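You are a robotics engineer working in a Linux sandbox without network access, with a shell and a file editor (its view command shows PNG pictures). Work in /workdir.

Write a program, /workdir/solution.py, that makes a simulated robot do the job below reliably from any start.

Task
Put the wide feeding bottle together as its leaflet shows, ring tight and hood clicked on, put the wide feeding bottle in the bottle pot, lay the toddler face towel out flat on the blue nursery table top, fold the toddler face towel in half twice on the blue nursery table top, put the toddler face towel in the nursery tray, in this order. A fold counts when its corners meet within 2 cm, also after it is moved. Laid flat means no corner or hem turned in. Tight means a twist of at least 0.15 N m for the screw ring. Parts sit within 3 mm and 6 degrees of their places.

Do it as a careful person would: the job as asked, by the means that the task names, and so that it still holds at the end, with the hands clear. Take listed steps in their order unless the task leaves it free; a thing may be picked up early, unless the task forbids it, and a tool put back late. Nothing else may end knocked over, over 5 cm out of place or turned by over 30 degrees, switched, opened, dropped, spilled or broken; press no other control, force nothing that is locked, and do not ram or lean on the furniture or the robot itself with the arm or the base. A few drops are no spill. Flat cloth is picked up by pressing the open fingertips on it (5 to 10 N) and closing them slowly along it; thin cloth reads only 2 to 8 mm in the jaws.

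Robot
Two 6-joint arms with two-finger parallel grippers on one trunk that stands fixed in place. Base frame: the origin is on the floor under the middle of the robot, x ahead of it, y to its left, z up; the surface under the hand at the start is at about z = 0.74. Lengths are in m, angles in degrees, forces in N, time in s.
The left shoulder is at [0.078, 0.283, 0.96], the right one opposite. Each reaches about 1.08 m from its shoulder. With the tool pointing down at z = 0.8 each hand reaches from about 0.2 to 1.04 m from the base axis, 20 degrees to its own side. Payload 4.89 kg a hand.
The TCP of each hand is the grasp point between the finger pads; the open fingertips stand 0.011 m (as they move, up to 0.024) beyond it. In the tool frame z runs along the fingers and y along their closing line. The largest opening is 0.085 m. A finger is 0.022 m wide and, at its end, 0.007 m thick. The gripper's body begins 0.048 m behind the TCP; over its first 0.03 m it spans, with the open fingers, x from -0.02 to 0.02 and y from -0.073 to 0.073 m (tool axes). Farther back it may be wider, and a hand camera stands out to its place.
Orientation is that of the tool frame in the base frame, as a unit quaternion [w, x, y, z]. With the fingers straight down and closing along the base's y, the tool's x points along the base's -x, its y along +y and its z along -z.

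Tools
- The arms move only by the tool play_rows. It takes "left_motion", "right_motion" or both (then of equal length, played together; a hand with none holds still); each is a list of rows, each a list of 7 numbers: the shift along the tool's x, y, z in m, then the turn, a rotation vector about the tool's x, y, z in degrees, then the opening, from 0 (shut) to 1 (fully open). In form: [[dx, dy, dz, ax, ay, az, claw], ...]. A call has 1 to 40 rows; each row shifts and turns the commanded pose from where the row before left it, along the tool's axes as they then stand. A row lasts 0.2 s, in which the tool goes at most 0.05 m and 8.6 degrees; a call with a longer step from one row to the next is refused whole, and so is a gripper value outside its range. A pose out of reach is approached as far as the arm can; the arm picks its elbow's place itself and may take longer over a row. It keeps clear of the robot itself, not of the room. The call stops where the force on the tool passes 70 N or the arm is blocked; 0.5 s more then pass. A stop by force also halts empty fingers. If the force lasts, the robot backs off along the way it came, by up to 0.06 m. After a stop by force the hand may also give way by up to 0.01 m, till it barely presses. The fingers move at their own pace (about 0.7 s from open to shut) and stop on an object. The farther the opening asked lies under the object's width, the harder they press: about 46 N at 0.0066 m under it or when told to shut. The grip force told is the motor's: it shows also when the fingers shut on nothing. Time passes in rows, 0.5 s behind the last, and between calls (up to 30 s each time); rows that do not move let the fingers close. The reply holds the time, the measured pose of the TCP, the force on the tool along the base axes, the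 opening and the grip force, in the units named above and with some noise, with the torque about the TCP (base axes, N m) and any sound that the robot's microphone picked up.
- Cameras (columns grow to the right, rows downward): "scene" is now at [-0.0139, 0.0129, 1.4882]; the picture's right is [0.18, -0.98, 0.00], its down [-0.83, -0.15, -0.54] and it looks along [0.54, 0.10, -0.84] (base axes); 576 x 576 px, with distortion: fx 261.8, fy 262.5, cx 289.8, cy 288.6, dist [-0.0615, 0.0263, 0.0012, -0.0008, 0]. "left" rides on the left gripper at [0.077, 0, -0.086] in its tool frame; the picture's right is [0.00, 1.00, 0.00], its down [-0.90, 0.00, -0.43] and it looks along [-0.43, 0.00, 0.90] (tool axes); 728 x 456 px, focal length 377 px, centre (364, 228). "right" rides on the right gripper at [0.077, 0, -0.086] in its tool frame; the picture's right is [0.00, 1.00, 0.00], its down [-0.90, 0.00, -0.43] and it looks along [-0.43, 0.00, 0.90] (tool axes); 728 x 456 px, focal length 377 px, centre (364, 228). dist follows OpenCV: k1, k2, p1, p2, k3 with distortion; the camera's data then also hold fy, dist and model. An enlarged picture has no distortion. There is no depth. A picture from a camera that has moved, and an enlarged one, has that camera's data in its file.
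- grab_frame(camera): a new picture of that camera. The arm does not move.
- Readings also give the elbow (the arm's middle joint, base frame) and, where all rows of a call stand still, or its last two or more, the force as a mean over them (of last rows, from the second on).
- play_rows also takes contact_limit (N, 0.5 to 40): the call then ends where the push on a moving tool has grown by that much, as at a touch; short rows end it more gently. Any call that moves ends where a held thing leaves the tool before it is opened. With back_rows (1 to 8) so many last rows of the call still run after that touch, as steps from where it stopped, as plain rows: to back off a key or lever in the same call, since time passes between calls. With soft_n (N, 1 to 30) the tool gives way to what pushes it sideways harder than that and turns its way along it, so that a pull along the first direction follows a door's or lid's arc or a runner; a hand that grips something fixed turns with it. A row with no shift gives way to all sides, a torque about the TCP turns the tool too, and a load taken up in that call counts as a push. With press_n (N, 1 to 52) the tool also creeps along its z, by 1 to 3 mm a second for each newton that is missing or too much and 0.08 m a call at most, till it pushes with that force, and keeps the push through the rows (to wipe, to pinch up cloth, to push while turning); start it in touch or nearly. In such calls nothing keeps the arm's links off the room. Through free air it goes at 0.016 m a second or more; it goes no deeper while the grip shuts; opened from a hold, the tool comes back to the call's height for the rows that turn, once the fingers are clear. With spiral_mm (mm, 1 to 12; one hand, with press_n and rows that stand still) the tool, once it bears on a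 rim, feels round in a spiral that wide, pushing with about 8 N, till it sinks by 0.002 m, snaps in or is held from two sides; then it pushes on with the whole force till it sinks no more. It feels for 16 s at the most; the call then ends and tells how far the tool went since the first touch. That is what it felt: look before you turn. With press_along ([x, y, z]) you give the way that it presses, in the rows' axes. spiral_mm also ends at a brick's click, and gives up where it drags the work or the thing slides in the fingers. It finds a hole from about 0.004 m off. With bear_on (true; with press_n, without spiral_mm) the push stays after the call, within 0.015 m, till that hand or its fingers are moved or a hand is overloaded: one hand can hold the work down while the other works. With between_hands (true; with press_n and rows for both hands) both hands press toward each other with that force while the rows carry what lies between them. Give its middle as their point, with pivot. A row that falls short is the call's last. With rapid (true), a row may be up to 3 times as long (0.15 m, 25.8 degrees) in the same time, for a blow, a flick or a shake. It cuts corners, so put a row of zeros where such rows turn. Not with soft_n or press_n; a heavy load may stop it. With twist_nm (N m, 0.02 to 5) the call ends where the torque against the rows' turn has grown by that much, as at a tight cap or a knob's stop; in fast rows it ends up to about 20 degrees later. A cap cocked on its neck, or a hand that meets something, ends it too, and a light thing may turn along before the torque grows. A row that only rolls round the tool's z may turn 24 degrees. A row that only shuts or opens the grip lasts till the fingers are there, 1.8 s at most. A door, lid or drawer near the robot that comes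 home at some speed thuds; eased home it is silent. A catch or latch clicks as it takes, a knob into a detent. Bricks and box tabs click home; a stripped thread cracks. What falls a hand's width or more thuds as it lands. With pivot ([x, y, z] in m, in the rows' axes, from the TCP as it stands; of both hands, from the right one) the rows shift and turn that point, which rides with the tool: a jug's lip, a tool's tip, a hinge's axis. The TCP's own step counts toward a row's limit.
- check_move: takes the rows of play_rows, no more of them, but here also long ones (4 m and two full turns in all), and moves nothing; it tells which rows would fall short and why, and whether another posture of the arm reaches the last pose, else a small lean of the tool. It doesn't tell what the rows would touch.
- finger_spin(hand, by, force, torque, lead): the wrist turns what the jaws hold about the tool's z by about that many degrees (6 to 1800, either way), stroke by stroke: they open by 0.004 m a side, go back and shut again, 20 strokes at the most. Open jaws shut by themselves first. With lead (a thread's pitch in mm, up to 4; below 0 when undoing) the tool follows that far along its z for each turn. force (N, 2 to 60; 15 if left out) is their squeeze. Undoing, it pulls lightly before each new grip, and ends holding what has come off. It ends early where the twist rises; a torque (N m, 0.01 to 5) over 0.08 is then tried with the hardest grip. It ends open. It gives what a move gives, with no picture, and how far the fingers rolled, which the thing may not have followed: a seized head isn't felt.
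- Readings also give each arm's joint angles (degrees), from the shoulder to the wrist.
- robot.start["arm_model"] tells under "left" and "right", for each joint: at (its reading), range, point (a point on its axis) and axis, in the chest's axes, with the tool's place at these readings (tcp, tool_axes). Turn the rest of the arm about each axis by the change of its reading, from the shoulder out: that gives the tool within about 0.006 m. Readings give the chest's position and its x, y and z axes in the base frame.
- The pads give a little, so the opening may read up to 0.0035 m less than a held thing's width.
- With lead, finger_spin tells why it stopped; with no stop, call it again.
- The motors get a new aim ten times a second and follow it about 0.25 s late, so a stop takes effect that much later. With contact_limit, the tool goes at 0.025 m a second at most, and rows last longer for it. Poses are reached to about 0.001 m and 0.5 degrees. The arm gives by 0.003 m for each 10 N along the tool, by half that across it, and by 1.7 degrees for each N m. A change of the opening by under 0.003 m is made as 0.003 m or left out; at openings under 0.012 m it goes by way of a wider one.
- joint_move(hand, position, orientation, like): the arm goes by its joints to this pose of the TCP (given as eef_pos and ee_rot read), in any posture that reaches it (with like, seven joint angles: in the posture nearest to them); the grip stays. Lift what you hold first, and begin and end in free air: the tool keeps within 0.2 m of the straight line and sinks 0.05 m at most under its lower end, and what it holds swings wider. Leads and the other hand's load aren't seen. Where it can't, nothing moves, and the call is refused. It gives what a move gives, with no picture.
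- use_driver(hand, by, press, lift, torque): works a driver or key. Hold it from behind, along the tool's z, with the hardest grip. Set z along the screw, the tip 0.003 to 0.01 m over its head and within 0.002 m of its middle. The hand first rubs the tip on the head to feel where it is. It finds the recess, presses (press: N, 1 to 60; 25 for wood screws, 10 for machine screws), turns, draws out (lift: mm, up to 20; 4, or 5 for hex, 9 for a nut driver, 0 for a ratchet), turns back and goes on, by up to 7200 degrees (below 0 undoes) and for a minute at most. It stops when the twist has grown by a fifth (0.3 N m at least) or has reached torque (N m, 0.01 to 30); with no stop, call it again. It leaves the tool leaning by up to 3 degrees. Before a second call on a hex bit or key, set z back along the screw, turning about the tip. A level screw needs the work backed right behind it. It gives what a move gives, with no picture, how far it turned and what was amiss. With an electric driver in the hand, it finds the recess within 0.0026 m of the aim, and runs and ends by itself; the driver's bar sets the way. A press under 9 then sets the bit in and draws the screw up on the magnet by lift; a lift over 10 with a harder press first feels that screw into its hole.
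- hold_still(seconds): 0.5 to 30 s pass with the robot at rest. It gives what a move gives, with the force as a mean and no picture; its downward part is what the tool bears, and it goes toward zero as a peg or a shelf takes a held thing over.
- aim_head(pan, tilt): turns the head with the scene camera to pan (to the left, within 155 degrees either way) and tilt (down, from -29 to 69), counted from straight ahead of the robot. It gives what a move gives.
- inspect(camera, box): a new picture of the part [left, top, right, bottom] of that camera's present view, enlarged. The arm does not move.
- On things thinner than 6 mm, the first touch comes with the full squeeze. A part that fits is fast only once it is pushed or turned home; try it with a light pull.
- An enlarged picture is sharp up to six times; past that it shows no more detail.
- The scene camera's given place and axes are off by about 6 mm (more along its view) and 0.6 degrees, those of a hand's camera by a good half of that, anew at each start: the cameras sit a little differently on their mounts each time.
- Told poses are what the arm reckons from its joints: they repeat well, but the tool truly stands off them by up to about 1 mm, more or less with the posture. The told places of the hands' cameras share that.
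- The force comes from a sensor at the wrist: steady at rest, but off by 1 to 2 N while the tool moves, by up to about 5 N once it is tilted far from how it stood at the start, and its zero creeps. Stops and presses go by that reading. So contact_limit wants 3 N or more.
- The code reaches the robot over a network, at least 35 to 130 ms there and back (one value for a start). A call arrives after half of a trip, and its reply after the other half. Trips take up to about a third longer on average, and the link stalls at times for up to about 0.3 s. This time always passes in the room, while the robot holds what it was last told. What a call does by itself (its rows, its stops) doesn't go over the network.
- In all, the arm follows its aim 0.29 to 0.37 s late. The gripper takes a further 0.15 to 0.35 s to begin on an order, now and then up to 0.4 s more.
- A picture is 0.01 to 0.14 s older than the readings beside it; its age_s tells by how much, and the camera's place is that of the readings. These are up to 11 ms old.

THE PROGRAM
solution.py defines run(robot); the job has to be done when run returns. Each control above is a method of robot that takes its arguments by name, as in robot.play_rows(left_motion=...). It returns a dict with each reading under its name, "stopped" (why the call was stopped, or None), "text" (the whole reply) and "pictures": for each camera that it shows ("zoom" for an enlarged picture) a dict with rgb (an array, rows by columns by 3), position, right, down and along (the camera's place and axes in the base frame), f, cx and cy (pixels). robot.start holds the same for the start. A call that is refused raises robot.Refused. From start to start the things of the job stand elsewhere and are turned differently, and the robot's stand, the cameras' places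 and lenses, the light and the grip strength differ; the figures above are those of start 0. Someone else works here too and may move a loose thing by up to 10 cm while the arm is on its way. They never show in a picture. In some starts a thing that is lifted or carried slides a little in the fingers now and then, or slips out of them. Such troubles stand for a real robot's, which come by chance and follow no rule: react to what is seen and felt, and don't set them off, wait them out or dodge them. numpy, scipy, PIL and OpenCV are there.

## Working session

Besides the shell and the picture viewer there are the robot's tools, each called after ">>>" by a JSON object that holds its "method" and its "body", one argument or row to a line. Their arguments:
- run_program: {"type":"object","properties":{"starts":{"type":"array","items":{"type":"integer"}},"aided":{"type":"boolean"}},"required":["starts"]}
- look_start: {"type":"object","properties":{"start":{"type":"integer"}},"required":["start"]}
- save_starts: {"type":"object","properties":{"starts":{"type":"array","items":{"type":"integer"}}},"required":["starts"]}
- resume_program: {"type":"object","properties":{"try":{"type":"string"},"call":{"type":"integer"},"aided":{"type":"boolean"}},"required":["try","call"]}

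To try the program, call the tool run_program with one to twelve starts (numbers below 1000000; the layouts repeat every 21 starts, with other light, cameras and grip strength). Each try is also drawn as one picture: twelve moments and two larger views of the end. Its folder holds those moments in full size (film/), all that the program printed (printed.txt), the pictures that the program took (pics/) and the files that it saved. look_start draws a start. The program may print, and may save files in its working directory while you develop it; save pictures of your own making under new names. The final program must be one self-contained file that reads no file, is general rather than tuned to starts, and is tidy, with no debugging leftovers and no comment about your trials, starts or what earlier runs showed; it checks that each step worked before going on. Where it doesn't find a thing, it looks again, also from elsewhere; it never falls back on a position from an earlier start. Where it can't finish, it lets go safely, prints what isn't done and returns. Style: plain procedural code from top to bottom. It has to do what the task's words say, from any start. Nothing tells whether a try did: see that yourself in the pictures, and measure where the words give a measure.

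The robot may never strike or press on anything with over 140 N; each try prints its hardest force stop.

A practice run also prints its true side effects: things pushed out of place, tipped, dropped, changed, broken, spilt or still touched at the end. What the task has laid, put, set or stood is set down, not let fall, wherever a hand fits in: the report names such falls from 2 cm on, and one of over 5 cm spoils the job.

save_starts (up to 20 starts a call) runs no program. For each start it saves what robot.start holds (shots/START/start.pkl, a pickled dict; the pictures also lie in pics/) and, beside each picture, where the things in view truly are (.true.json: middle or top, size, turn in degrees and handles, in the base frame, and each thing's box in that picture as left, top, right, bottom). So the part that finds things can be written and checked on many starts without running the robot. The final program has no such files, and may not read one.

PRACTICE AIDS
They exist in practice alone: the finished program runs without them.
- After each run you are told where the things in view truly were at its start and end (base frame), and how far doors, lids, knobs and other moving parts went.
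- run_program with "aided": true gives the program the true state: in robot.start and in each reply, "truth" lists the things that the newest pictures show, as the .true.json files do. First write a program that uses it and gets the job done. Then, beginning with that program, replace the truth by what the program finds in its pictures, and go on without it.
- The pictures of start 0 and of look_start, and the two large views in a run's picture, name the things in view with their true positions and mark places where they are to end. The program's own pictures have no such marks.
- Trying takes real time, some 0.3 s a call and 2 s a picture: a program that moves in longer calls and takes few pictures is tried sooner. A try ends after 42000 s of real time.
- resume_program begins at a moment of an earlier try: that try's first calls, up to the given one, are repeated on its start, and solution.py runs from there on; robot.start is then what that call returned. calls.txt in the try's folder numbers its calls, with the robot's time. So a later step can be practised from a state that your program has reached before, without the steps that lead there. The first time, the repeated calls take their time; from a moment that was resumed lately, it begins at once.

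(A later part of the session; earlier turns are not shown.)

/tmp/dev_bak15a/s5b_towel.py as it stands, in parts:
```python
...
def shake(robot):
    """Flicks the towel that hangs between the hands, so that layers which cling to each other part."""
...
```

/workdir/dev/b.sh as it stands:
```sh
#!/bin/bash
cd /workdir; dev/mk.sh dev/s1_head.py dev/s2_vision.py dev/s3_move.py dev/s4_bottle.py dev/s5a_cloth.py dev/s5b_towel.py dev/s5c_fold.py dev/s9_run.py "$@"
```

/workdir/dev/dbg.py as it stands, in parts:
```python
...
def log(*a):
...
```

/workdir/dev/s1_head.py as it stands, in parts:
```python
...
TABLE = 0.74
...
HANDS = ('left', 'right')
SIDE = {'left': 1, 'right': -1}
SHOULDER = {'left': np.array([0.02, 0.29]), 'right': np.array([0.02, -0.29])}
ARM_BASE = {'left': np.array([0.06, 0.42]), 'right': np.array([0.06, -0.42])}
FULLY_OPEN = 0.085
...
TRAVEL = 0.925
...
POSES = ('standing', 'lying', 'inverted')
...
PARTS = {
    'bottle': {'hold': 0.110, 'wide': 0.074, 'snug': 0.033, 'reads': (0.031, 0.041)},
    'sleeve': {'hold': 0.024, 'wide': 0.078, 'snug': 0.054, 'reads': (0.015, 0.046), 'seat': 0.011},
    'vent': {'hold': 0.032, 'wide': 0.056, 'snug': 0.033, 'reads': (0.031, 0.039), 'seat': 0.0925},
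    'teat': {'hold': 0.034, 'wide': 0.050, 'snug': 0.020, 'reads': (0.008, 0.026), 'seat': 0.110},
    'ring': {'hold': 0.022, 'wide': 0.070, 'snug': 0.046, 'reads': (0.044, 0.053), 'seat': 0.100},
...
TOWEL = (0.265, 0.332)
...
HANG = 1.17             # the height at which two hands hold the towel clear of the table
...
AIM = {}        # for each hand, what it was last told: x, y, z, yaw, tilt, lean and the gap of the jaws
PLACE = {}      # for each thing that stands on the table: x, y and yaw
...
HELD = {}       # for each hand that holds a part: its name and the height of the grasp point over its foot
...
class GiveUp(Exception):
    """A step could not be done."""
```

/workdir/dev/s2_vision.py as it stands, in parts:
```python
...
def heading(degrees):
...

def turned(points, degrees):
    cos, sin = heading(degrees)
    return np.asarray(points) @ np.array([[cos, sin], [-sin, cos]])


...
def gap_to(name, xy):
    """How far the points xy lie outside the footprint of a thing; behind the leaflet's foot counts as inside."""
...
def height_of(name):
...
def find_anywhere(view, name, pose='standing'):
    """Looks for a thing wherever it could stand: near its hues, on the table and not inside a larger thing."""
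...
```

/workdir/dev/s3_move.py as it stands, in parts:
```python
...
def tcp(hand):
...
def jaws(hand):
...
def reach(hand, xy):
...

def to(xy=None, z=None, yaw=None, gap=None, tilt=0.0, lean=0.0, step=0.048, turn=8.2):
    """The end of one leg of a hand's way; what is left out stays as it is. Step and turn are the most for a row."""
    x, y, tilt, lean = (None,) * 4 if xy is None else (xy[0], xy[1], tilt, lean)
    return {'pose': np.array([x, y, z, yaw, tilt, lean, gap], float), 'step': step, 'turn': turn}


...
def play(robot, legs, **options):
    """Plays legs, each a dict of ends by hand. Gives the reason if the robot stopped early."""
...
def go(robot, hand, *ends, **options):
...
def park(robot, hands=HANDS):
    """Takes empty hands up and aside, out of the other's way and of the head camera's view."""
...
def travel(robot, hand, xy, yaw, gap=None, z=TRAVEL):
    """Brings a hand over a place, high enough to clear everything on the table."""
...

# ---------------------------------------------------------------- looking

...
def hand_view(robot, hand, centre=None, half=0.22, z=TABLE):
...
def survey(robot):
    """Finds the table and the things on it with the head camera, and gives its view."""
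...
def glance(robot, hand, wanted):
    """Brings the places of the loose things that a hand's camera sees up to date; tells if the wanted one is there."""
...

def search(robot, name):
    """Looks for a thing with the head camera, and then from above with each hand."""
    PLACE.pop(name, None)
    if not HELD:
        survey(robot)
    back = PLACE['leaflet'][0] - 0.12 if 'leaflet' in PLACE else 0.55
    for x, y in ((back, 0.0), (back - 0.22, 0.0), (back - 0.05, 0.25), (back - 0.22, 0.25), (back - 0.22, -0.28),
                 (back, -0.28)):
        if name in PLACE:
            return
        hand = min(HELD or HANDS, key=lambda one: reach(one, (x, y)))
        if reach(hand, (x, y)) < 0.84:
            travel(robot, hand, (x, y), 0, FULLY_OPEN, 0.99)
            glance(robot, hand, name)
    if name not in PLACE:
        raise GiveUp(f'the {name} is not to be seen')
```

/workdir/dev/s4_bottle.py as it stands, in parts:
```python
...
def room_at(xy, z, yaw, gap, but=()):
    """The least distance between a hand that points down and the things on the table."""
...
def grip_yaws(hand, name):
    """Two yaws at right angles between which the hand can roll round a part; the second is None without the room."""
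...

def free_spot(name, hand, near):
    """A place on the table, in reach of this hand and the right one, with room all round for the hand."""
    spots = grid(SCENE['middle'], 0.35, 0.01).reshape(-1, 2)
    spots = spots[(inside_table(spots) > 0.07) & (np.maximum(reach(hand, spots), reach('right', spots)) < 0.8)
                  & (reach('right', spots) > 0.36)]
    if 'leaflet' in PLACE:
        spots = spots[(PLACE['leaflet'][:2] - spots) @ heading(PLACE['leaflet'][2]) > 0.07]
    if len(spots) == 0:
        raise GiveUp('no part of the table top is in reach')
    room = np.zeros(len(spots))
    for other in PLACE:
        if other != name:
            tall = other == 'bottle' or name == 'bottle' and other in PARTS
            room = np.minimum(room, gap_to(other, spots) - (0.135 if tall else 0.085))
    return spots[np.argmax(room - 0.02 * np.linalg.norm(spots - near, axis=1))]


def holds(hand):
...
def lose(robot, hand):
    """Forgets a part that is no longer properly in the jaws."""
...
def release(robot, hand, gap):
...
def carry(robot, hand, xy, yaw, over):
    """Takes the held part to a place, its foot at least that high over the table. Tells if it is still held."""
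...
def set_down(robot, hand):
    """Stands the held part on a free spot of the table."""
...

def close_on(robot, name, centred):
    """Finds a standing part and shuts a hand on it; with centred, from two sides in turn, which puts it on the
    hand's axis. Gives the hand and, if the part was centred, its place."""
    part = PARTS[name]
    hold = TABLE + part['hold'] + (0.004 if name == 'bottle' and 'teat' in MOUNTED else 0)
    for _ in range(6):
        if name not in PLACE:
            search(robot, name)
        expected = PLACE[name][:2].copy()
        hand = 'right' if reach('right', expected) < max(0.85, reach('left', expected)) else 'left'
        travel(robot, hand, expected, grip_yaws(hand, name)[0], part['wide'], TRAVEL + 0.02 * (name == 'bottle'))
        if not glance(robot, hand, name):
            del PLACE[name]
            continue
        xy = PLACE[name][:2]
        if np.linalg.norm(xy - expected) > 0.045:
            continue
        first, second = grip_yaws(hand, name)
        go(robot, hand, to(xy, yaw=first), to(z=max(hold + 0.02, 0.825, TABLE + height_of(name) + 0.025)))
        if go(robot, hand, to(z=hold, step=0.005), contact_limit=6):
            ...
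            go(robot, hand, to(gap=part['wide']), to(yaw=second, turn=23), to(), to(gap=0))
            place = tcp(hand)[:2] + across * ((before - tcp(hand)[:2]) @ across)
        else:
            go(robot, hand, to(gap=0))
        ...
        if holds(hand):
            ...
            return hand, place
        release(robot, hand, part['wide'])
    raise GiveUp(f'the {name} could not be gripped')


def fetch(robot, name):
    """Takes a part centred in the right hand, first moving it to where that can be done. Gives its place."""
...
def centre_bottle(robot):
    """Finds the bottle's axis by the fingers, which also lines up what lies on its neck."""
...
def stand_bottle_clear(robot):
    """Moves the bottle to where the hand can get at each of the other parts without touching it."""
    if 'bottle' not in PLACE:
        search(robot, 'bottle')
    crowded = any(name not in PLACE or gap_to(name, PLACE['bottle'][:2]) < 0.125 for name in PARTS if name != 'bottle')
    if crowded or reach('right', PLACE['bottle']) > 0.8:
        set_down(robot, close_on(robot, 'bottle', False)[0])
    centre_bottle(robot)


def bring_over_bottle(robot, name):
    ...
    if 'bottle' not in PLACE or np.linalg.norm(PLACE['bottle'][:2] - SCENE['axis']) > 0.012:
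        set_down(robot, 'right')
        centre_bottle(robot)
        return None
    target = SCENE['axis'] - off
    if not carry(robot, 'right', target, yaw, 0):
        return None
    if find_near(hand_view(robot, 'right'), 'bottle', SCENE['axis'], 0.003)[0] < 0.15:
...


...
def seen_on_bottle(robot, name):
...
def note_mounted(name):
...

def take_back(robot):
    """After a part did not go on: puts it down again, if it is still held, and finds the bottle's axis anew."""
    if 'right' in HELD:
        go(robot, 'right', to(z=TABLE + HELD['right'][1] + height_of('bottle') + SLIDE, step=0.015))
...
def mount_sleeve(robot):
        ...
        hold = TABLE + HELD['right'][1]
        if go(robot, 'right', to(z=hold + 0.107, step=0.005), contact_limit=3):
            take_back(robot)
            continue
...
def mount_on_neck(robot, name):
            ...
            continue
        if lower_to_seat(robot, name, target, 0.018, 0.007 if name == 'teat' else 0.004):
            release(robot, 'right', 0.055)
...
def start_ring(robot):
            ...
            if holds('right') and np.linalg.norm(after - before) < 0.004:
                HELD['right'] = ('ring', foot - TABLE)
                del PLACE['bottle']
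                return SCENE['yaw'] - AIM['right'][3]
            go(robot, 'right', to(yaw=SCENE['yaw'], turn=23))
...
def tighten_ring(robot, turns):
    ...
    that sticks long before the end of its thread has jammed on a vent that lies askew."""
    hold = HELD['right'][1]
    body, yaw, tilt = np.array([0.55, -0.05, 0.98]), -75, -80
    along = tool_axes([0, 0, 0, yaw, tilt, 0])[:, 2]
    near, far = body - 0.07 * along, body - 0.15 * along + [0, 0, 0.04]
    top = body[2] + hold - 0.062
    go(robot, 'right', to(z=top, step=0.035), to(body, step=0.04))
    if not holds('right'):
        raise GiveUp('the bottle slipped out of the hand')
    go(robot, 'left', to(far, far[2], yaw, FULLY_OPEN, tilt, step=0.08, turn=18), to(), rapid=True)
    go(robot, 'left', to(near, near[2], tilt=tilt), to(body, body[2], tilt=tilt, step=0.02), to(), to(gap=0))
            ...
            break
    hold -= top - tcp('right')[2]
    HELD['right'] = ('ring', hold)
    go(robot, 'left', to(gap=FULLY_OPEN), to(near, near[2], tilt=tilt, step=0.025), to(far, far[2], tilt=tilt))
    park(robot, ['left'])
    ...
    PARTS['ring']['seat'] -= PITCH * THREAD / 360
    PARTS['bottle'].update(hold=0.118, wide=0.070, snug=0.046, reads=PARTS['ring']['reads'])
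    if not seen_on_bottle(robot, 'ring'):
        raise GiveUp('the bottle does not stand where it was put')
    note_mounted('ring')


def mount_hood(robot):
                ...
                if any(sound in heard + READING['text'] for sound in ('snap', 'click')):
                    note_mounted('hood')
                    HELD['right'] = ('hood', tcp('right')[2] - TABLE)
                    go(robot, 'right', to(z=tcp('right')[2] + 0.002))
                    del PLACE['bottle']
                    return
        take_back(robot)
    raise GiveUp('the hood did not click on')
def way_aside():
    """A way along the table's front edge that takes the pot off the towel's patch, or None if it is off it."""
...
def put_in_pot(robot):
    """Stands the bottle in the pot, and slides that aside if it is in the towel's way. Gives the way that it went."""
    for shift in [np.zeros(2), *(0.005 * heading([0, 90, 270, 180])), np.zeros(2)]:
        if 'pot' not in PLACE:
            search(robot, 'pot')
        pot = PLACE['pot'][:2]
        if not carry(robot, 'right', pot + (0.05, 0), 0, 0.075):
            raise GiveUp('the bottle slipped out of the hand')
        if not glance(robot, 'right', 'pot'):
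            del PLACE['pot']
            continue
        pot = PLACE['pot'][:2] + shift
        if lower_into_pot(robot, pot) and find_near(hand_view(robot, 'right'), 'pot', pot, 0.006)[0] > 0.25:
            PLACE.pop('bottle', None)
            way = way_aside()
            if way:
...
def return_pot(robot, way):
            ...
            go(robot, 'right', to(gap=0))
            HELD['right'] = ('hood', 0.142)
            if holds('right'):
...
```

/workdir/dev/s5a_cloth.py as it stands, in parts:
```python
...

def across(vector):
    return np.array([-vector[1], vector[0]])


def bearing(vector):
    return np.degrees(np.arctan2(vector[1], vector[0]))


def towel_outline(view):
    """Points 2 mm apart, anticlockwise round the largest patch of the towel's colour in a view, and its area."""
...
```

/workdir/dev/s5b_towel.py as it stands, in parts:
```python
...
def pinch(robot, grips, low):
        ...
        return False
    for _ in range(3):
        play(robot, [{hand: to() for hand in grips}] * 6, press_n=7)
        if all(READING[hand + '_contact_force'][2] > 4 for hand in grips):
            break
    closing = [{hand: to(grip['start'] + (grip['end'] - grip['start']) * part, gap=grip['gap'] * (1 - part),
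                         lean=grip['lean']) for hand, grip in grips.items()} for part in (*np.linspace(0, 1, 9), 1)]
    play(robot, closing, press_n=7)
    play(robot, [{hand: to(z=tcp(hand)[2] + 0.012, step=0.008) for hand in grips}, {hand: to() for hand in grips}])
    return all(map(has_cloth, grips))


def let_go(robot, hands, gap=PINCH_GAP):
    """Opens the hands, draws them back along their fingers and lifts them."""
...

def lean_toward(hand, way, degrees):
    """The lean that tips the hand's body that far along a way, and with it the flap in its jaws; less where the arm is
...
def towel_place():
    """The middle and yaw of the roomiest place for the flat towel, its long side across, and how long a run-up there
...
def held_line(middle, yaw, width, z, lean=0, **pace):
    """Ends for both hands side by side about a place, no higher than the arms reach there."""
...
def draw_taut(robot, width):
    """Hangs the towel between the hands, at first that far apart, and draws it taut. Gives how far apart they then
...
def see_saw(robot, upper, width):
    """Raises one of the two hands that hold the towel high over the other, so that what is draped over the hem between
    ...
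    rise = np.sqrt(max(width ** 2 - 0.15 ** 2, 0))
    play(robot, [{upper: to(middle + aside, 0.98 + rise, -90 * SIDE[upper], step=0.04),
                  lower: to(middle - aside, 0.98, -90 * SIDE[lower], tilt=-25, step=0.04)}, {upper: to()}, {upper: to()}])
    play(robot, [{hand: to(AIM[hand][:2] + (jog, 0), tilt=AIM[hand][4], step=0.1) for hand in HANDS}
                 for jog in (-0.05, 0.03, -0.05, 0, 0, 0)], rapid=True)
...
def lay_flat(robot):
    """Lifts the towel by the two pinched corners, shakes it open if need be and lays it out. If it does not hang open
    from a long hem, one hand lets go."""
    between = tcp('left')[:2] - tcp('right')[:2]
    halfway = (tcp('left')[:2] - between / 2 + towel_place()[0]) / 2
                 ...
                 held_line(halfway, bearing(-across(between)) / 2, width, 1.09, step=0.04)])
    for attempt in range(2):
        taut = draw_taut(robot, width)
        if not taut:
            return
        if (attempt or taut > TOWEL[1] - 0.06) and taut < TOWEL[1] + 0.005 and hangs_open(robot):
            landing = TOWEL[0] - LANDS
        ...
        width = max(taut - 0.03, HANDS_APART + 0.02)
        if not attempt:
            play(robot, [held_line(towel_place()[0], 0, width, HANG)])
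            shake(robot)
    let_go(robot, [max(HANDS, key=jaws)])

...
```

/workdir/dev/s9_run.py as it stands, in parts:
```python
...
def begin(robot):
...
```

```bash
cd /workdir && rm -rf /tmp/dev_bak16 && cp -r dev /tmp/dev_bak16 && python3 - <<'EOF'
import re
def sub(path, old, new, count=1):
    s=open(path).read()
    assert s.count(old)>=1, (path, old)
    assert count!=1 or s.count(old)==1, (path, old, s.count(old))
    open(path,'w').write(s.replace(old,new))

# ---- towel: see-saw
p='dev/s5b_towel.py'
sub(p,'''    """Lifts the towel by the two pinched corners, shakes it open if need be and lays it out. If it does not hang open
    from a long hem, one hand lets go."""
''','''    """Lifts the towel by the two pinched corners, see-saws it open if need be and lays it out. If it does not hang
    open from a long hem, one hand lets go."""
    first, second = sorted(HANDS, key=lambda hand: tcp(hand)[2])
''')
sub(p,'''    for attempt in range(2):
        taut = draw_taut(robot, width)
        if not taut:
            return
        if (attempt or taut > TOWEL[1] - 0.06) and''','''    for upper in (first, second, None):
        taut = draw_taut(robot, width)
        if not taut:
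            return
        if (upper != first or taut > TOWEL[1] - 0.06) and''')
sub(p,'''        if not attempt:
            play(robot, [held_line(towel_place()[0], 0, width, HANG)])
            shake(robot)
''','''        if upper:
            see_saw(robot, upper, width)
''')
sub(p,'''    play(robot, [{upper: to(middle + aside, 0.98 + rise, -90 * SIDE[upper], step=0.04),
                  lower: to(middle - aside, 0.98, -90 * SIDE[lower], tilt=-25, step=0.04)}, {upper: to()}, {upper: to()}])
''','''    play(robot, [{upper: to(middle + aside, 1.01 + rise, step=0.04),
                  lower: to(middle - aside, 1.01, tilt=-25, step=0.04)}, {upper: to()}, {upper: to()}])
''')

# ---- looking
p='dev/s3_move.py'
s=open(p).read()
i=s.index('def search(robot, name):')
s=s[:i]+'''def viewpoints():
    back = PLACE['leaflet'][0] - 0.12 if 'leaflet' in PLACE else 0.55
    return np.array([(0, 0), (-0.22, 0), (-0.05, 0.25), (-0.22, 0.25), (-0.22, -0.28), (0, -0.28)]) + (back, 0)


def find_pot(robot):
    """Looks for the pot with the head camera, and then from above with a hand."""
    if not HELD:
        survey(robot)
    for spot in viewpoints():
        hand = min(HELD or HANDS, key=lambda one: reach(one, spot))
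        if 'pot' not in PLACE and reach(hand, spot) < 0.84:
            travel(robot, hand, spot, 0, FULLY_OPEN, 0.99)
            glance(robot, hand, 'pot')
    if 'pot' not in PLACE:
        raise GiveUp('the pot is not to be seen')


def find_part(robot, name):
    """Looks from above for a part that may have fallen over: where the head camera suggests, and then all over the
    table. Gives its pose, its middle and the way that its top points."""
    view = survey(robot)
    guesses = [PLACE.pop(name)[:2]] if name in PLACE else []
    poses = POSES[:3 if name in ('vent', 'ring', 'hood') else 2]
    for spot in (*guesses, None, *viewpoints()):
        spot = find_anywhere(view, name, 'lying')[1] if spot is None else spot
        for _ in range(2):
            hand = hand_for(spot)
            if not 0.29 < reach(hand, spot) < 0.92:
                break
            travel(robot, hand, spot - (0.04, 0), 0, FULLY_OPEN, 0.95)
            close = hand_view(robot, hand)
            fit, xy, top, pose = max([(*find_anywhere(close, name, pose), pose) for pose in poses],
                                     key=lambda found: found[0] + 0.025 * (found[3] == 'standing'))
            if fit > 0.48 and np.linalg.norm(xy - spot) < 0.05:
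                return pose, xy, top
            if fit < 0.35:
                break
            spot = xy
    raise GiveUp(f'the {name} is not to be seen')


'''
s=s.replace('''def to(xy=None,''','''def hand_for(xy):
    return 'right' if reach('right', xy) < max(0.85, reach('left', xy)) else 'left'


def to(xy=None,''')
open(p,'w').write(s)

# ---- bottle
p='dev/s4_bottle.py'
sub(p,'''def free_spot(name, hand, near):
    """A place on the table, in reach of this hand and the right one, with room all round for the hand."""
''','''def free_spot(name, hand, near, sideways=False):
    """A place on the table, in reach of this hand and the right one, with room all round for the hand; with sideways,
    for one that comes nearly level from its own side."""
''')
sub(p,'''    if len(spots) == 0:
        raise GiveUp('no part of the table top is in reach')
''','''    if sideways:
        spots = spots[(spots[:, 1] * SIDE[hand] > -0.05) & (reach(hand, spots) > 0.45)]
    if len(spots) == 0:
        raise GiveUp('no part of the table top is in reach')
''')
sub(p,'''            room = np.minimum(room, gap_to(other, spots) - (0.135 if tall else 0.085))
''','''            room = np.minimum(room, gap_to(other, spots) - (0.135 if tall and not sideways else 0.085))
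            for behind in np.arange(0.06, 0.07 + 2 * height_of(other), 0.05) if sideways else ():
                room = np.minimum(room, gap_to(other, spots + (0, behind * SIDE[hand])) - 0.08)
''')
sub(p,'''def close_on(robot, name, centred):''','''def turn_up(robot, name, pose, top):
    """Takes a fallen part with the hand's camera on the side of its top, tips the hand over by about a right angle and
    puts the part down again."""
    middle, gap, low = PLACE[name][:2], PARTS[name]['wide'] + 0.008, TABLE + 0.027
    hand = hand_for(middle)
    ahead = bearing(middle - SHOULDER[hand])
    yaw, tilt, tipped = ahead + np.clip((top - ahead) % 360 - 180, -160, 160), -15, 75 if name == 'bottle' else 60
    if pose == 'inverted':
        yaw, tilt, tipped = grip_yaws(hand, name)[0], -30, 75
    shifts = np.array([0.06, 0.05, 0.07, 0.04]) - height_of(name) / 2 if name == 'bottle' else [0.0002 * -tilt]
    xy = max([middle - shift * heading(yaw) for shift in shifts],
             key=lambda at: min(room_at(at, low, yaw, gap, [name]), 0.004))
    travel(robot, hand, xy, yaw, gap, 0.95)
    go(robot, hand, to(xy, low + 0.07, tilt=tilt), to())
    go(robot, hand, to(z=low, step=0.005), contact_limit=5)
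    go(robot, hand, to(gap=0))
    if jaws(hand) > 0.004:
        spot = free_spot(name, hand, xy, True)
        yaw = bearing(spot - ARM_BASE[hand]) + 125 * SIDE[hand]
        if not go(robot, hand, to(z=AIM[hand][2] + 0.015, step=0.008), to(z=0.96, step=0.035), to(spot, yaw=yaw),
                  to(spot, tilt=tipped), to(z=TABLE + 0.11, step=0.03), to()):
            go(robot, hand, to(z=TABLE + (0.03 if tipped > 60 else 0.015), step=0.004), contact_limit=4)
    let_go(robot, [hand], gap)


def stand_up(robot, name):
    """Finds a part and, if it has fallen over, stands it on its foot again."""
    for _ in range(7):
        pose, xy, top = find_part(robot, name)
        PLACE[name] = np.r_[xy, 0]
        if pose == 'standing':
            return
        turn_up(robot, name, pose, top)
        del PLACE[name]
    raise GiveUp(f'the {name} could not be stood up')


def close_on(robot, name, centred):''')
sub(p,'''            search(robot, name)
        expected = PLACE[name][:2].copy()
        hand = 'right' if reach('right', expected) < max(0.85, reach('left', expected)) else 'left'
        travel(robot, hand, expected, grip_yaws(hand, name)[0], part['wide'], TRAVEL + 0.02 * (name == 'bottle'))
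''','''            stand_up(robot, name)
        expected = PLACE[name][:2].copy()
        hand = hand_for(expected)
        travel(robot, hand, expected, grip_yaws(hand, name)[0], part['wide'], max(TRAVEL, hold + 0.095))
''')
sub(p,'''        release(robot, hand, part['wide'])
    raise GiveUp(f'the {name} could not be gripped')''','''        release(robot, hand, part['wide'])
        del PLACE[name]
    raise GiveUp(f'the {name} could not be gripped')''')
sub(p,'''    if 'bottle' not in PLACE:
        search(robot, 'bottle')
    crowded = any(name not in PLACE or gap_to(name, PLACE['bottle'][:2]) < 0.125 for name in PARTS if name != 'bottle')
    if crowded or reach('right', PLACE['bottle']) > 0.8:
        set_down(robot, close_on(robot, 'bottle', False)[0])
    centre_bottle(robot)
''','''    for _ in range(3):
        if 'bottle' not in PLACE:
            stand_up(robot, 'bottle')
        gaps = [gap_to(name, PLACE['bottle'][:2]) if name in PLACE else 0 for name in PARTS if name != 'bottle']
        if min(gaps) < 0.125 or reach('right', PLACE['bottle']) > 0.8:
            set_down(robot, close_on(robot, 'bottle', False)[0])
        if 'bottle' in PLACE:
            break
    centre_bottle(robot)
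''')
sub(p,'''        set_down(robot, 'right')
        search(robot, 'bottle')
''','''        set_down(robot, 'right')
        del PLACE['bottle']
''')
sub(p,'''def take_back(robot):
    """After a part did not go on: puts it down again, if it is still held, and finds the bottle's axis anew."""
''','''def take_back(robot, name):
    """After a part did not go on: puts it down again, if it is still held, and finds the bottle's axis anew. The part
    is then looked for afresh, since it may be the wrong way up."""
''')
sub(p,'''        set_down(robot, 'right')
    centre_bottle(robot)


def level_sleeve''','''        set_down(robot, 'right')
    centre_bottle(robot)
    PLACE.pop(name, None)


def level_sleeve''')
sub(p,'''contact_limit=3):
            take_back(robot)''','''contact_limit=3):
            take_back(robot, 'sleeve')''')
sub(p,'''0.007 if name == 'teat' else 0.004):''','''0.007 if name == 'teat' else 0.004) or not holds('right'):''')
sub(p,'''        take_back(robot)
    raise GiveUp(f'the {name} did not go onto''','''        take_back(robot, name)
    raise GiveUp(f'the {name} did not go onto''')
sub(p,'''        take_back(robot)
    raise GiveUp('the ring did not take''','''        take_back(robot, 'ring')
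    raise GiveUp('the ring did not take''')
sub(p,'''        take_back(robot)
    raise GiveUp('the hood did not click''','''        take_back(robot, 'hood')
    raise GiveUp('the hood did not click''')
sub(p,'''def take_back(robot, name):''','''def note_fastened(name, z):
    """The right hand holds a part, at the height z, that has become fast on the bottle; it is the bottle's handle now."""
    note_mounted(name)
    PARTS['bottle'] = dict(PARTS[name], hold=PARTS[name]['seat'] + PARTS[name]['hold'] - 0.004)
    HELD['right'] = ('bottle', z - TABLE)
    del PLACE['bottle']


def take_back(robot, name):''')
sub(p,'''                HELD['right'] = ('ring', foot - TABLE)
                del PLACE['bottle']
''','''                note_fastened('ring', foot)
''')
sub(p,'''    hold = HELD['right'][1]
    body, yaw, tilt''','''    body, yaw, tilt''')
sub(p,'''    top = body[2] + hold - 0.062
    go(robot, 'right', to(z=top, step=0.035), to(body, step=0.04))
    if not holds('right'):
        raise GiveUp('the bottle slipped out of the hand')
''','''    for _ in range(3):
        if not HELD:
            fetch(robot, 'bottle')
        top = body[2] + HELD['right'][1] - 0.062
        go(robot, 'right', to(z=top, step=0.035), to(body, step=0.04))
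        if holds('right'):
            break
        lose(robot, 'right')
    else:
        raise GiveUp('the bottle keeps slipping out of the hand')
''')
sub(p,'''    hold -= top - tcp('right')[2]
    HELD['right'] = ('ring', hold)
''','''    hold = tcp('right')[2] - body[2] + 0.062
    HELD['right'] = ('bottle', hold)
''')
sub(p,'''    PARTS['bottle'].update(hold=0.118, wide=0.070, snug=0.046, reads=PARTS['ring']['reads'])
    if not seen_on_bottle(robot, 'ring'):
        raise GiveUp('the bottle does not stand where it was put')
    note_mounted('ring')
''','''    if not seen_on_bottle(robot, 'ring'):
        del PLACE['bottle']
        centre_bottle(robot)
''')
sub(p,'''                    note_mounted('hood')
                    HELD['right'] = ('hood', tcp('right')[2] - TABLE)
                    go(robot, 'right', to(z=tcp('right')[2] + 0.002))
                    del PLACE['bottle']
                    return
''','''                    note_fastened('hood', tcp('right')[2])
                    go(robot, 'right', to(z=tcp('right')[2] + 0.002))
                    return
''')
sub(p,'''        if 'pot' not in PLACE:
            search(robot, 'pot')
        pot = PLACE['pot'][:2]
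        if not carry(robot, 'right', pot + (0.05, 0), 0, 0.075):
            raise GiveUp('the bottle slipped out of the hand')
''','''        if not HELD:
            fetch(robot, 'bottle')
        if 'pot' not in PLACE:
            find_pot(robot)
        if not carry(robot, 'right', PLACE['pot'][:2] + (0.05, 0), 0, 0.075):
            continue
''')
sub(p,'''            PLACE.pop('bottle', None)
            way = way_aside()''','''            way = way_aside()''')
sub(p,'''            search(robot, 'pot')
        travel(''','''            find_pot(robot)
        travel(''')
sub(p,"HELD['right'] = ('hood', 0.142)","HELD['right'] = ('bottle', 0.142)")
EOF
grep -n "search(\|shake(" dev/s*.py; cat dev/mock.py | head -120; cat dev/ps.py | head -40
```

```text
"""crude stand-in for the robot (kinematics, flat-colour pictures, toy grips), to catch crashes and bad rows before a real try"""
import sys,pickle,json,copy,os,importlib.util,numpy as np,cv2
from scipy.spatial.transform import Rotation as Rot
sys.path.insert(0,'/workdir/dev'); import kin,data
class Refused(Exception): pass
N=dict(bottle='wide feeding bottle',sleeve='grip sleeve',vent='air vent',teat='amber teat',ring='screw ring',hood='teat hood',pot='bottle pot')
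READS=dict(bottle=.036,sleeve=.027,vent=.0352,teat=.017,ring=.049,hood=.049); SEAT=dict(sleeve=.011,vent=.0925,teat=.11,ring=.1,hood=.107)
def col(m,h): a,b=m.HUES[h]; k=1.3 if h in('white','beige','yellow') else 1; return (105*np.exp(a)*k*0.8,128*k*0.8,140*np.exp(b)*k*0.8)
class Mock:
    Refused=Refused
    def __init__(s,sid,m):
        s.m=m; s.prof=copy.deepcopy(m.ROUND); s.start=pickle.load(open(f'/workdir/shots/{sid}/start.pkl','rb')); s.t=0; s.n=0; s.sid=sid
        s.T=data.all_truth(sid); s.th={k:np.r_[s.T[v]['centre'][:2],0.] for k,v in N.items()}; s.on=[]; s.held={}; s.tw=0
        s.front=s.T['blue nursery table top']['top']
        s.leaf=s.T.get('bottle leaflet') or dict(centre=[s.front[0]+0.2,s.front[1]],yaw=-90)
        s.P={h:np.array(s.start[h+'_eef_pos']) for h in('left','right')}
        s.R={h:Rot.from_quat(np.roll(s.start[h+'_ee_rot'],-1)).as_matrix() for h in s.P}; s.o={h:0.085 for h in s.P}
        s.q={h:np.array(s.start[h+'_joint angles']) for h in s.P}
        c=np.array(s.T['toddler face towel']['centre'][:2]); s.towel=c+np.array([[-.07,-.07],[.07,-.07],[.07,.07],[-.07,.07]])
    def rep(s,**k):
        d={a:b for a,b in s.start.items() if a!='pictures'}; d['pictures']={}; d['time']=s.t; d['text']='time: 0'; s.n+=1
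        for h in s.P:
            d[h+'_eef_pos']=s.P[h].tolist(); d[h+'_ee_rot']=np.roll(Rot.from_matrix(s.R[h]).as_quat(),1).tolist(); d[h+'_opening']=s.o[h]; d[h+'_joint angles']=s.q[h].tolist()
        d.update(k); return d
    def grip(s,h,w):
        if h in s.held:
            k,_=s.held[h]
            if w<=s.o[h]+0.002: return
            del s.held[h]
            if k in SEAT and k not in s.on:
                if np.linalg.norm(s.th[k][:2]-s.th['bottle'][:2])<0.005: s.on.append(k)
                else: s.th[k][2]=0
        s.o[h]=w
        for k in ['hood','ring','bottle','sleeve','vent','teat']:
            if k in s.on and k in('sleeve','vent','teat'): continue
            p=s.th[k]
            if np.linalg.norm(p[:2]-s.P[h][:2])<0.012 and w<READS[k] and 0<s.P[h][2]-.74-p[2]<s.prof[k][-1][0]+0.02 and s.R[h][2,2]<-0.9:
                s.held[h]=(k,s.P[h][2]-.74-p[2]); s.o[h]=READS[k]; return
        S=s.stack()
        if 'tighten_ring' in S and h=='left' and w<0.05: s.o[h]=0.05
        elif w<0.004 and (s.P[h][2]<0.83 or s.cloth.get(h) or 'take_lowest_tip' in S):
            if not s.cloth.get(h): s.hang=.2 if 'pinch_middle' in S else .385; s.t0=s.t
            s.o[h]=0.009 if 'put_in_tray' in S or 'fold_across' in S else 0.014 if 'move_folded' in S else 0.004; s.cloth[h]=True
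        else:
            if s.cloth.get(h) and w>0.03 and s.t>s.last+2:
                s.last=s.t; T=s.towel
                if 'lay_flat' in S: m,y=s.m.towel_place()[:2]; f=s.m.heading(y); u=s.m.heading(y+90); m=m+.1325*f; s.towel=np.array([m+u*.166,m-u*.166,m-u*.166-f*.265,m+u*.166-f*.265])
                if 'fold_lengthwise' in S: s.towel=np.array([(T[0]+T[3])/2,(T[1]+T[2])/2,T[2],T[3]]); s.part=None
                if 'fold_across' in S: s.towel=np.array([(T[0]+T[1])/2,T[1],T[2],(T[2]+T[3])/2]); s.part=None
                if 'lay_folded' in S: s.towel=T-T.mean(0)+s.T['nursery tray']['centre'][:2]
            s.cloth[h]=False
    def stack(s):
        f=sys._getframe(); out=[]
        while f: out.append(f.f_code.co_name); f=f.f_back
        return out
    stage=0; last=0
    cloth={}
    def play_rows(s,left_motion=None,right_motion=None,rapid=False,**k):
        if left_motion and right_motion: assert len(left_motion)==len(right_motion)
        stop=None; text=''; json.dumps([left_motion,right_motion,k]); assert not(rapid and k.get('press_n'))
        for h,m in(('left',left_motion),('right',right_motion)):
            if not m: continue
            assert 1<=len(m)<=40; worst=0; bad=0
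            for r in m:
                r=np.array(r); f=3 if rapid else 1
                assert np.linalg.norm(r[:3])<=0.05*f and 0<=r[6]<=1,r
                assert np.linalg.norm(r[3:6])<=(24 if np.abs(r[[0,1,3,4]]).max()<1e-6 and abs(r[2])<3e-4 and not rapid else 8.6*f),r
                s.P[h]=s.P[h]+s.R[h]@r[:3]; s.R[h]=s.R[h]@Rot.from_rotvec(r[3:6],degrees=True).as_matrix(); s.grip(h,r[6]*0.085)
                s.q[h],e=kin.ik(h,s.q[h],s.P[h],s.R[h]); bad=bad if worst>0.002 else (s.P[h].round(3),s.q[h].round()); worst=max(worst,e)
                if 'contact_limit' in k: s.t+=max(0,np.linalg.norm(r[:3])/0.025-0.2)
                if h in s.held:
                    n,hold=s.held[h]; base=SEAT[n] if n in s.on or n in SEAT and np.linalg.norm(s.P[h][:2]-s.th['bottle'][:2])<0.005 else 0
                    if 'contact_limit' in k and s.P[h][2]<.74+hold+base: s.P[h][2]=.74+hold+base; stop="touch; the commanded pose now lies on the row's line"
                    s.th[n]=np.r_[s.P[h][:2],s.P[h][2]-.74-hold]
                    if k.get('press_n') and n in('ring','hood') and n not in s.on and base: s.on.append(n); text='heard: snap'*(n=='hood')
                    if n in s.on: s.th['bottle']=s.th[n]-[0,0,SEAT[n]]
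                for n in s.on: s.th[n]=s.th['bottle']+[0,0,SEAT[n]]
                d=s.th['bottle'][:2]-s.th['pot'][:2]
                if s.th['bottle'][2]<0.03 and 0.005<np.linalg.norm(d)<0.03: s.th['pot'][:2]+=d*(1-0.005/np.linalg.norm(d))
                if stop: break
            if k.get('press_n'):
                if h not in s.held: s.P[h][2]=0.766; s.grip(h,m[-1][6]*0.085)
                s.P[h][2]-=0.00044*k['press_n']*0
                s.sink={**getattr(s,'sink',{}),h:0.00044*k['press_n']}
            if worst>0.002:
                s.q[h]=kin.walk(h,s.P[h],s.R[h])[0]; sys.stderr.write(f'{s.sid}: call {s.n} {h} out of reach {worst:.3f} {bad}\n')
        if k.get('contact_limit')==3 and left_motion and right_motion:
            m=(s.P['left']+s.P['right'])/2; u=s.P['left']-m; u*=(0.19 if 'take_long_hem' in s.stack() else 0.15)/np.linalg.norm(u); s.P['left']=m+u; s.P['right']=m-u; stop='touch; measured'
        if 'twist_nm' in k:
            s.tw+=1; stop='torque; the commanded pose is now the measured one' if s.tw in(1,3) else None
        s.t+=0.2*len(left_motion or right_motion)+0.7
        r=s.rep(stopped=stop,text=text)
        for h in s.P: r[h+'_contact_force']=[0,0,k.get('press_n',0)]
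        for h,d in getattr(s,'sink',{}).items(): s.P[h][2]-=d
        s.sink={}
        return r
    def draw(s,p,size):
        m=s.m; im=np.zeros((*size,3),np.uint8); im[:]=col(m,'beige'); a=np.linspace(0,6.283,40)
        def fill(pts,h,hull=True):
            u=np.vstack([m.pixels(p,xy,.74+z) for xy,z in pts]); u=np.round(np.clip(u,-2e4,2e4)*8).astype(np.int32); cv2.fillPoly(im,[cv2.convexHull(u) if hull else u],col(m,h),8,3)
        box=np.array([[-1,-1],[1,-1],[1,1],[-1,1]]); fine=np.vstack([np.linspace(box[i],box[(i+1)%4],20) for i in range(4)])
        if 'dist' in p or p['f']>400: fill([(s.front[:2]+fine*[.365,.67],0)],'table',False)
        else: im[:]=col(m,'table')
        y=s.leaf['yaw']+90; foot=s.leaf['centre'][:2]-0.0965*m.heading(y)
        for z0,z1 in((0,.06),(.06,.12)): fill([(foot+m.turned([[z/2,-.21],[z/2,.21]],y),z) for z in(z0,z1)],'white')
        for n,h,k in(('nursery tray','white','tray'),('small towel basket','green','basket')):
            t=s.T[n]; fill([(t['centre'][:2]+m.turned(box*t['size'][:2]/2,t['yaw']),z) for z in(0,t['size'][2])],h)
        S=s.stack(); T=s.towel
        if 'take_long_hem' in S and all(s.cloth.values()):
            L,R=s.P['left'][:2],s.P['right'][:2]; u=m.unit(L-R); f=-m.across(u); c=(L+R)/2
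            T=s.towel=np.array([L,R,c-.047*u-.17*f,c-.13*f,c+.047*u-.17*f])
        if 'fold_gauge' in S:
            if 'fold_across' in S: T=np.array([(T[0]+T[1])/2,T[1],T[2],(T[2]+T[3])/2])
            else: x=(s.P['left'][:2]+s.P['right'][:2]-T[2]-T[3])/2@m.unit(T[0]-T[3]); k=.5+(x-.042)/2/.265; T=np.array([T[3]+k*(T[0]-T[3]),T[2]+k*(T[1]-T[2]),T[2],T[3]])
        if 'take_lowest_tip' in S:
            s.cloth={h:s.cloth.get(h) for h in s.P}; P=s.P[[h for h in s.P if s.cloth[h]][0]]; C=P[:2]+.05*np.c_[np.cos(a),np.sin(a)]
            fill([(P[None,:2],P[2]-.74),(C,P[2]-.74-s.hang+.06),(P[None,:2]+.02,P[2]-.74-s.hang)],'yellow')
        else: fill([(np.vstack([np.linspace(T[i-1],T[i],8) for i in range(len(T))]),0.003)],'yellow',False)
        for n in sorted(s.th,key=lambda n:(s.th[n][2]>0,s.th[n][2]-1e-3*np.linalg.norm(s.th[n][:2]-p['position'][:2]))):
            C=[(s.th[n][:2]+r*np.c_[np.cos(a),np.sin(a)],h+s.th[n][2]) for h,r in s.prof[n]]
"""pose fits on saved hand pictures: ps.py name[,mounted..] files"""
import sys,pickle,time,numpy as np
src=''.join(open('/workdir/dev/'+f).read() for f in('s1_head.py','s2_vision.py','s3_move.py','s4_bottle.py')); exec(src)
LONG={'bottle':'wide feeding bottle','sleeve':'grip sleeve','vent':'air vent','teat':'amber teat','ring':'screw ring','hood':'teat hood'}
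names=sys.argv[1].split(',')
for f in sys.argv[2:]:
    p,tr,st=pickle.load(open(f,'rb')); PLACE.clear(); PLACE.update(st['PLACE']); SCENE.update(edge=st['edge'],offset=st['offset'])
    h={'l':'left','r':'right','s':None}[f.split('/')[-1][4]]
    if h: p=dict(p,position=p['position']+tool_axes(st['AIM'][h])@st['shift'][h]); v=plan_view(p,np.array(st['R'][h+'_eef_pos'][:2]),.22,.001)
    else: v=plan_view(corrected(p),AHEAD,.8,.002)
    for n in names:
        t=[q for q in tr or [] if q['name']==LONG[n] and 'centre' in q]
        if not t: continue
        t=t[0]; t0=time.time(); r=[find_anywhere(v,n,po) for po in POSES]
        print(f[5:24],n.ljust(6),'tilt %3.0f z%3.0f'%(t['tilt'],1000*t['centre'][2]-740),' | '.join('%.2f d%3.0f%s'%(x[0],1000*np.linalg.norm(x[1]-t['centre'][:2]),' y%3.0f'%x[2] if po=='lying' else '') for x,po in zip(r,POSES)),'%.0fs'%(time.time()-t0))
```

```bash
cd /workdir && python3 - <<'EOF'
def sub(path, old, new):
    s=open(path).read()
    assert s.count(old)==1, (path, old, s.count(old))
    open(path,'w').write(s.replace(old,new))
p='dev/s4_bottle.py'
sub(p,'''    for shift in [np.zeros(2), *(0.005 * heading([0, 90, 270, 180])), np.zeros(2)]:
        if not HELD:''','''    shifts = cycle([np.zeros(2), *(0.005 * heading([0, 90, 270, 180]))])
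    for _ in range(9):
        if not HELD:''')
sub(p,"pot = PLACE['pot'][:2] + shift\n","pot = PLACE['pot'][:2] + next(shifts)\n")
helpers='''def across(vector):
    return np.array([-vector[1], vector[0]])


def bearing(vector):
    return np.degrees(np.arctan2(vector[1], vector[0]))


'''
sub('dev/s5a_cloth.py',helpers,'')
sub('dev/s2_vision.py','def turned(points, degrees):',helpers+'def turned(points, degrees):')
s=open('dev/s5b_towel.py').read()
i=s.index('def let_go(robot'); j=s.index('def lean_toward')
lg=s[i:j]; open('dev/s5b_towel.py','w').write(s[:i]+s[j:])
sub('dev/s3_move.py','# ---------------------------------------------------------------- looking',lg+'# ---------------------------------------------------------------- looking')
EOF
sed -n 120,175p dev/mock.py
cat > dev/x11.py <<'EOF'
def experiment(robot):
    begin(robot)
    import itertools
    for name,pose,top in [('bottle','lying',t) for t in (0,60,120,180,240,300)]+[('vent','inverted',0),('ring','lying',100),('hood','lying',200),('teat','lying',300),('sleeve','lying',20)]:
        log('TURN',name,pose,top)
        old=jaws
        globals()['jaws']=lambda h:0.03
        turn_up(robot,name,pose,top)
        globals()['jaws']=old
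        park(robot)
    for w in (0.27,0.2):
        for upper in HANDS:
            play(robot,[held_line(towel_place()[0],0,w,HANG)])
            log('SEESAW',upper,w); see_saw(robot,upper,w)
            play(robot,[held_line(towel_place()[0],0,w,HANG)])
EOF
dev/b.sh dev/dbg.py dev/x11.py && time python3 dev/mock.py 0 3 8 13 2>&1 | tail -40
```

```text
            C=[(s.th[n][:2]+r*np.c_[np.cos(a),np.sin(a)],h+s.th[n][2]) for h,r in s.prof[n]]
            for A,B in zip(C,C[1:]): fill([A,B],dict(bottle='beige',sleeve='green',vent='blue',teat='yellow',ring='pink',hood='white',pot='purple')[n])
        return dict(p,rgb=im)
    def cam(s,c):
        p=dict(s.start['pictures'][c])
        if c!='scene': R=s.R[c]; p.update(position=s.P[c]+R@[.077,0,-.086],right=R[:,1],down=R@[-.9028,0,-.43],along=R@[-.43,0,.9028])
        return p
    def grab_frame(s,camera): s.t+=.1; p=s.cam(camera); return dict(pictures={camera:s.draw(p,p['rgb'].shape[:2])},truth=[dict(name=v,centre=[*s.th[k][:2],.76],tilt=0,foot_top_z=s.T[v]['foot_top_z']) for k,v in N.items()])
    def inspect(s,camera,box):
        json.dumps(box); p=s.cam(camera); p.pop('dist',0); p.pop('fy',0); k=576/(box[2]-box[0]); assert 0<=box[0]<box[2]<=728 and 0<=box[1]<box[3]<=576,box
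        p.update(f=p['f']*k,cx=(p['cx']-box[0])*k,cy=(p['cy']-box[1])*k); return dict(pictures={'zoom':s.draw(p,(576,576))})
    def hold_still(s,seconds): s.t+=seconds+0.5; return s.rep()
if __name__=='__main__':
    for sid in sys.argv[1:]:
        os.system(f'rm -rf /tmp/mock/{sid}'); os.makedirs(f'/tmp/mock/{sid}'); os.chdir(f'/tmp/mock/{sid}')
        sp=importlib.util.spec_from_file_location('sol','/workdir/solution.py'); m=importlib.util.module_from_spec(sp); sp.loader.exec_module(m)
        m.camera_shift=lambda *a:np.zeros(3); h0=m.hangs_open; cnt=[0]; m.hangs_open=lambda r:(h0(r),cnt.append(0),len(cnt)>2)[2]; r=Mock(int(sid),m); m.run(r); print(sid,'done',r.n,'calls',round(r.t),'s',r.on,flush=True)
0 done 110 calls 337 s []
3 done 110 calls 334 s []
8 done 110 calls 335 s []
13 done 109 calls 331 s []
real	0m18.992s
user	0m18.844s
sys	0m0.248s
```

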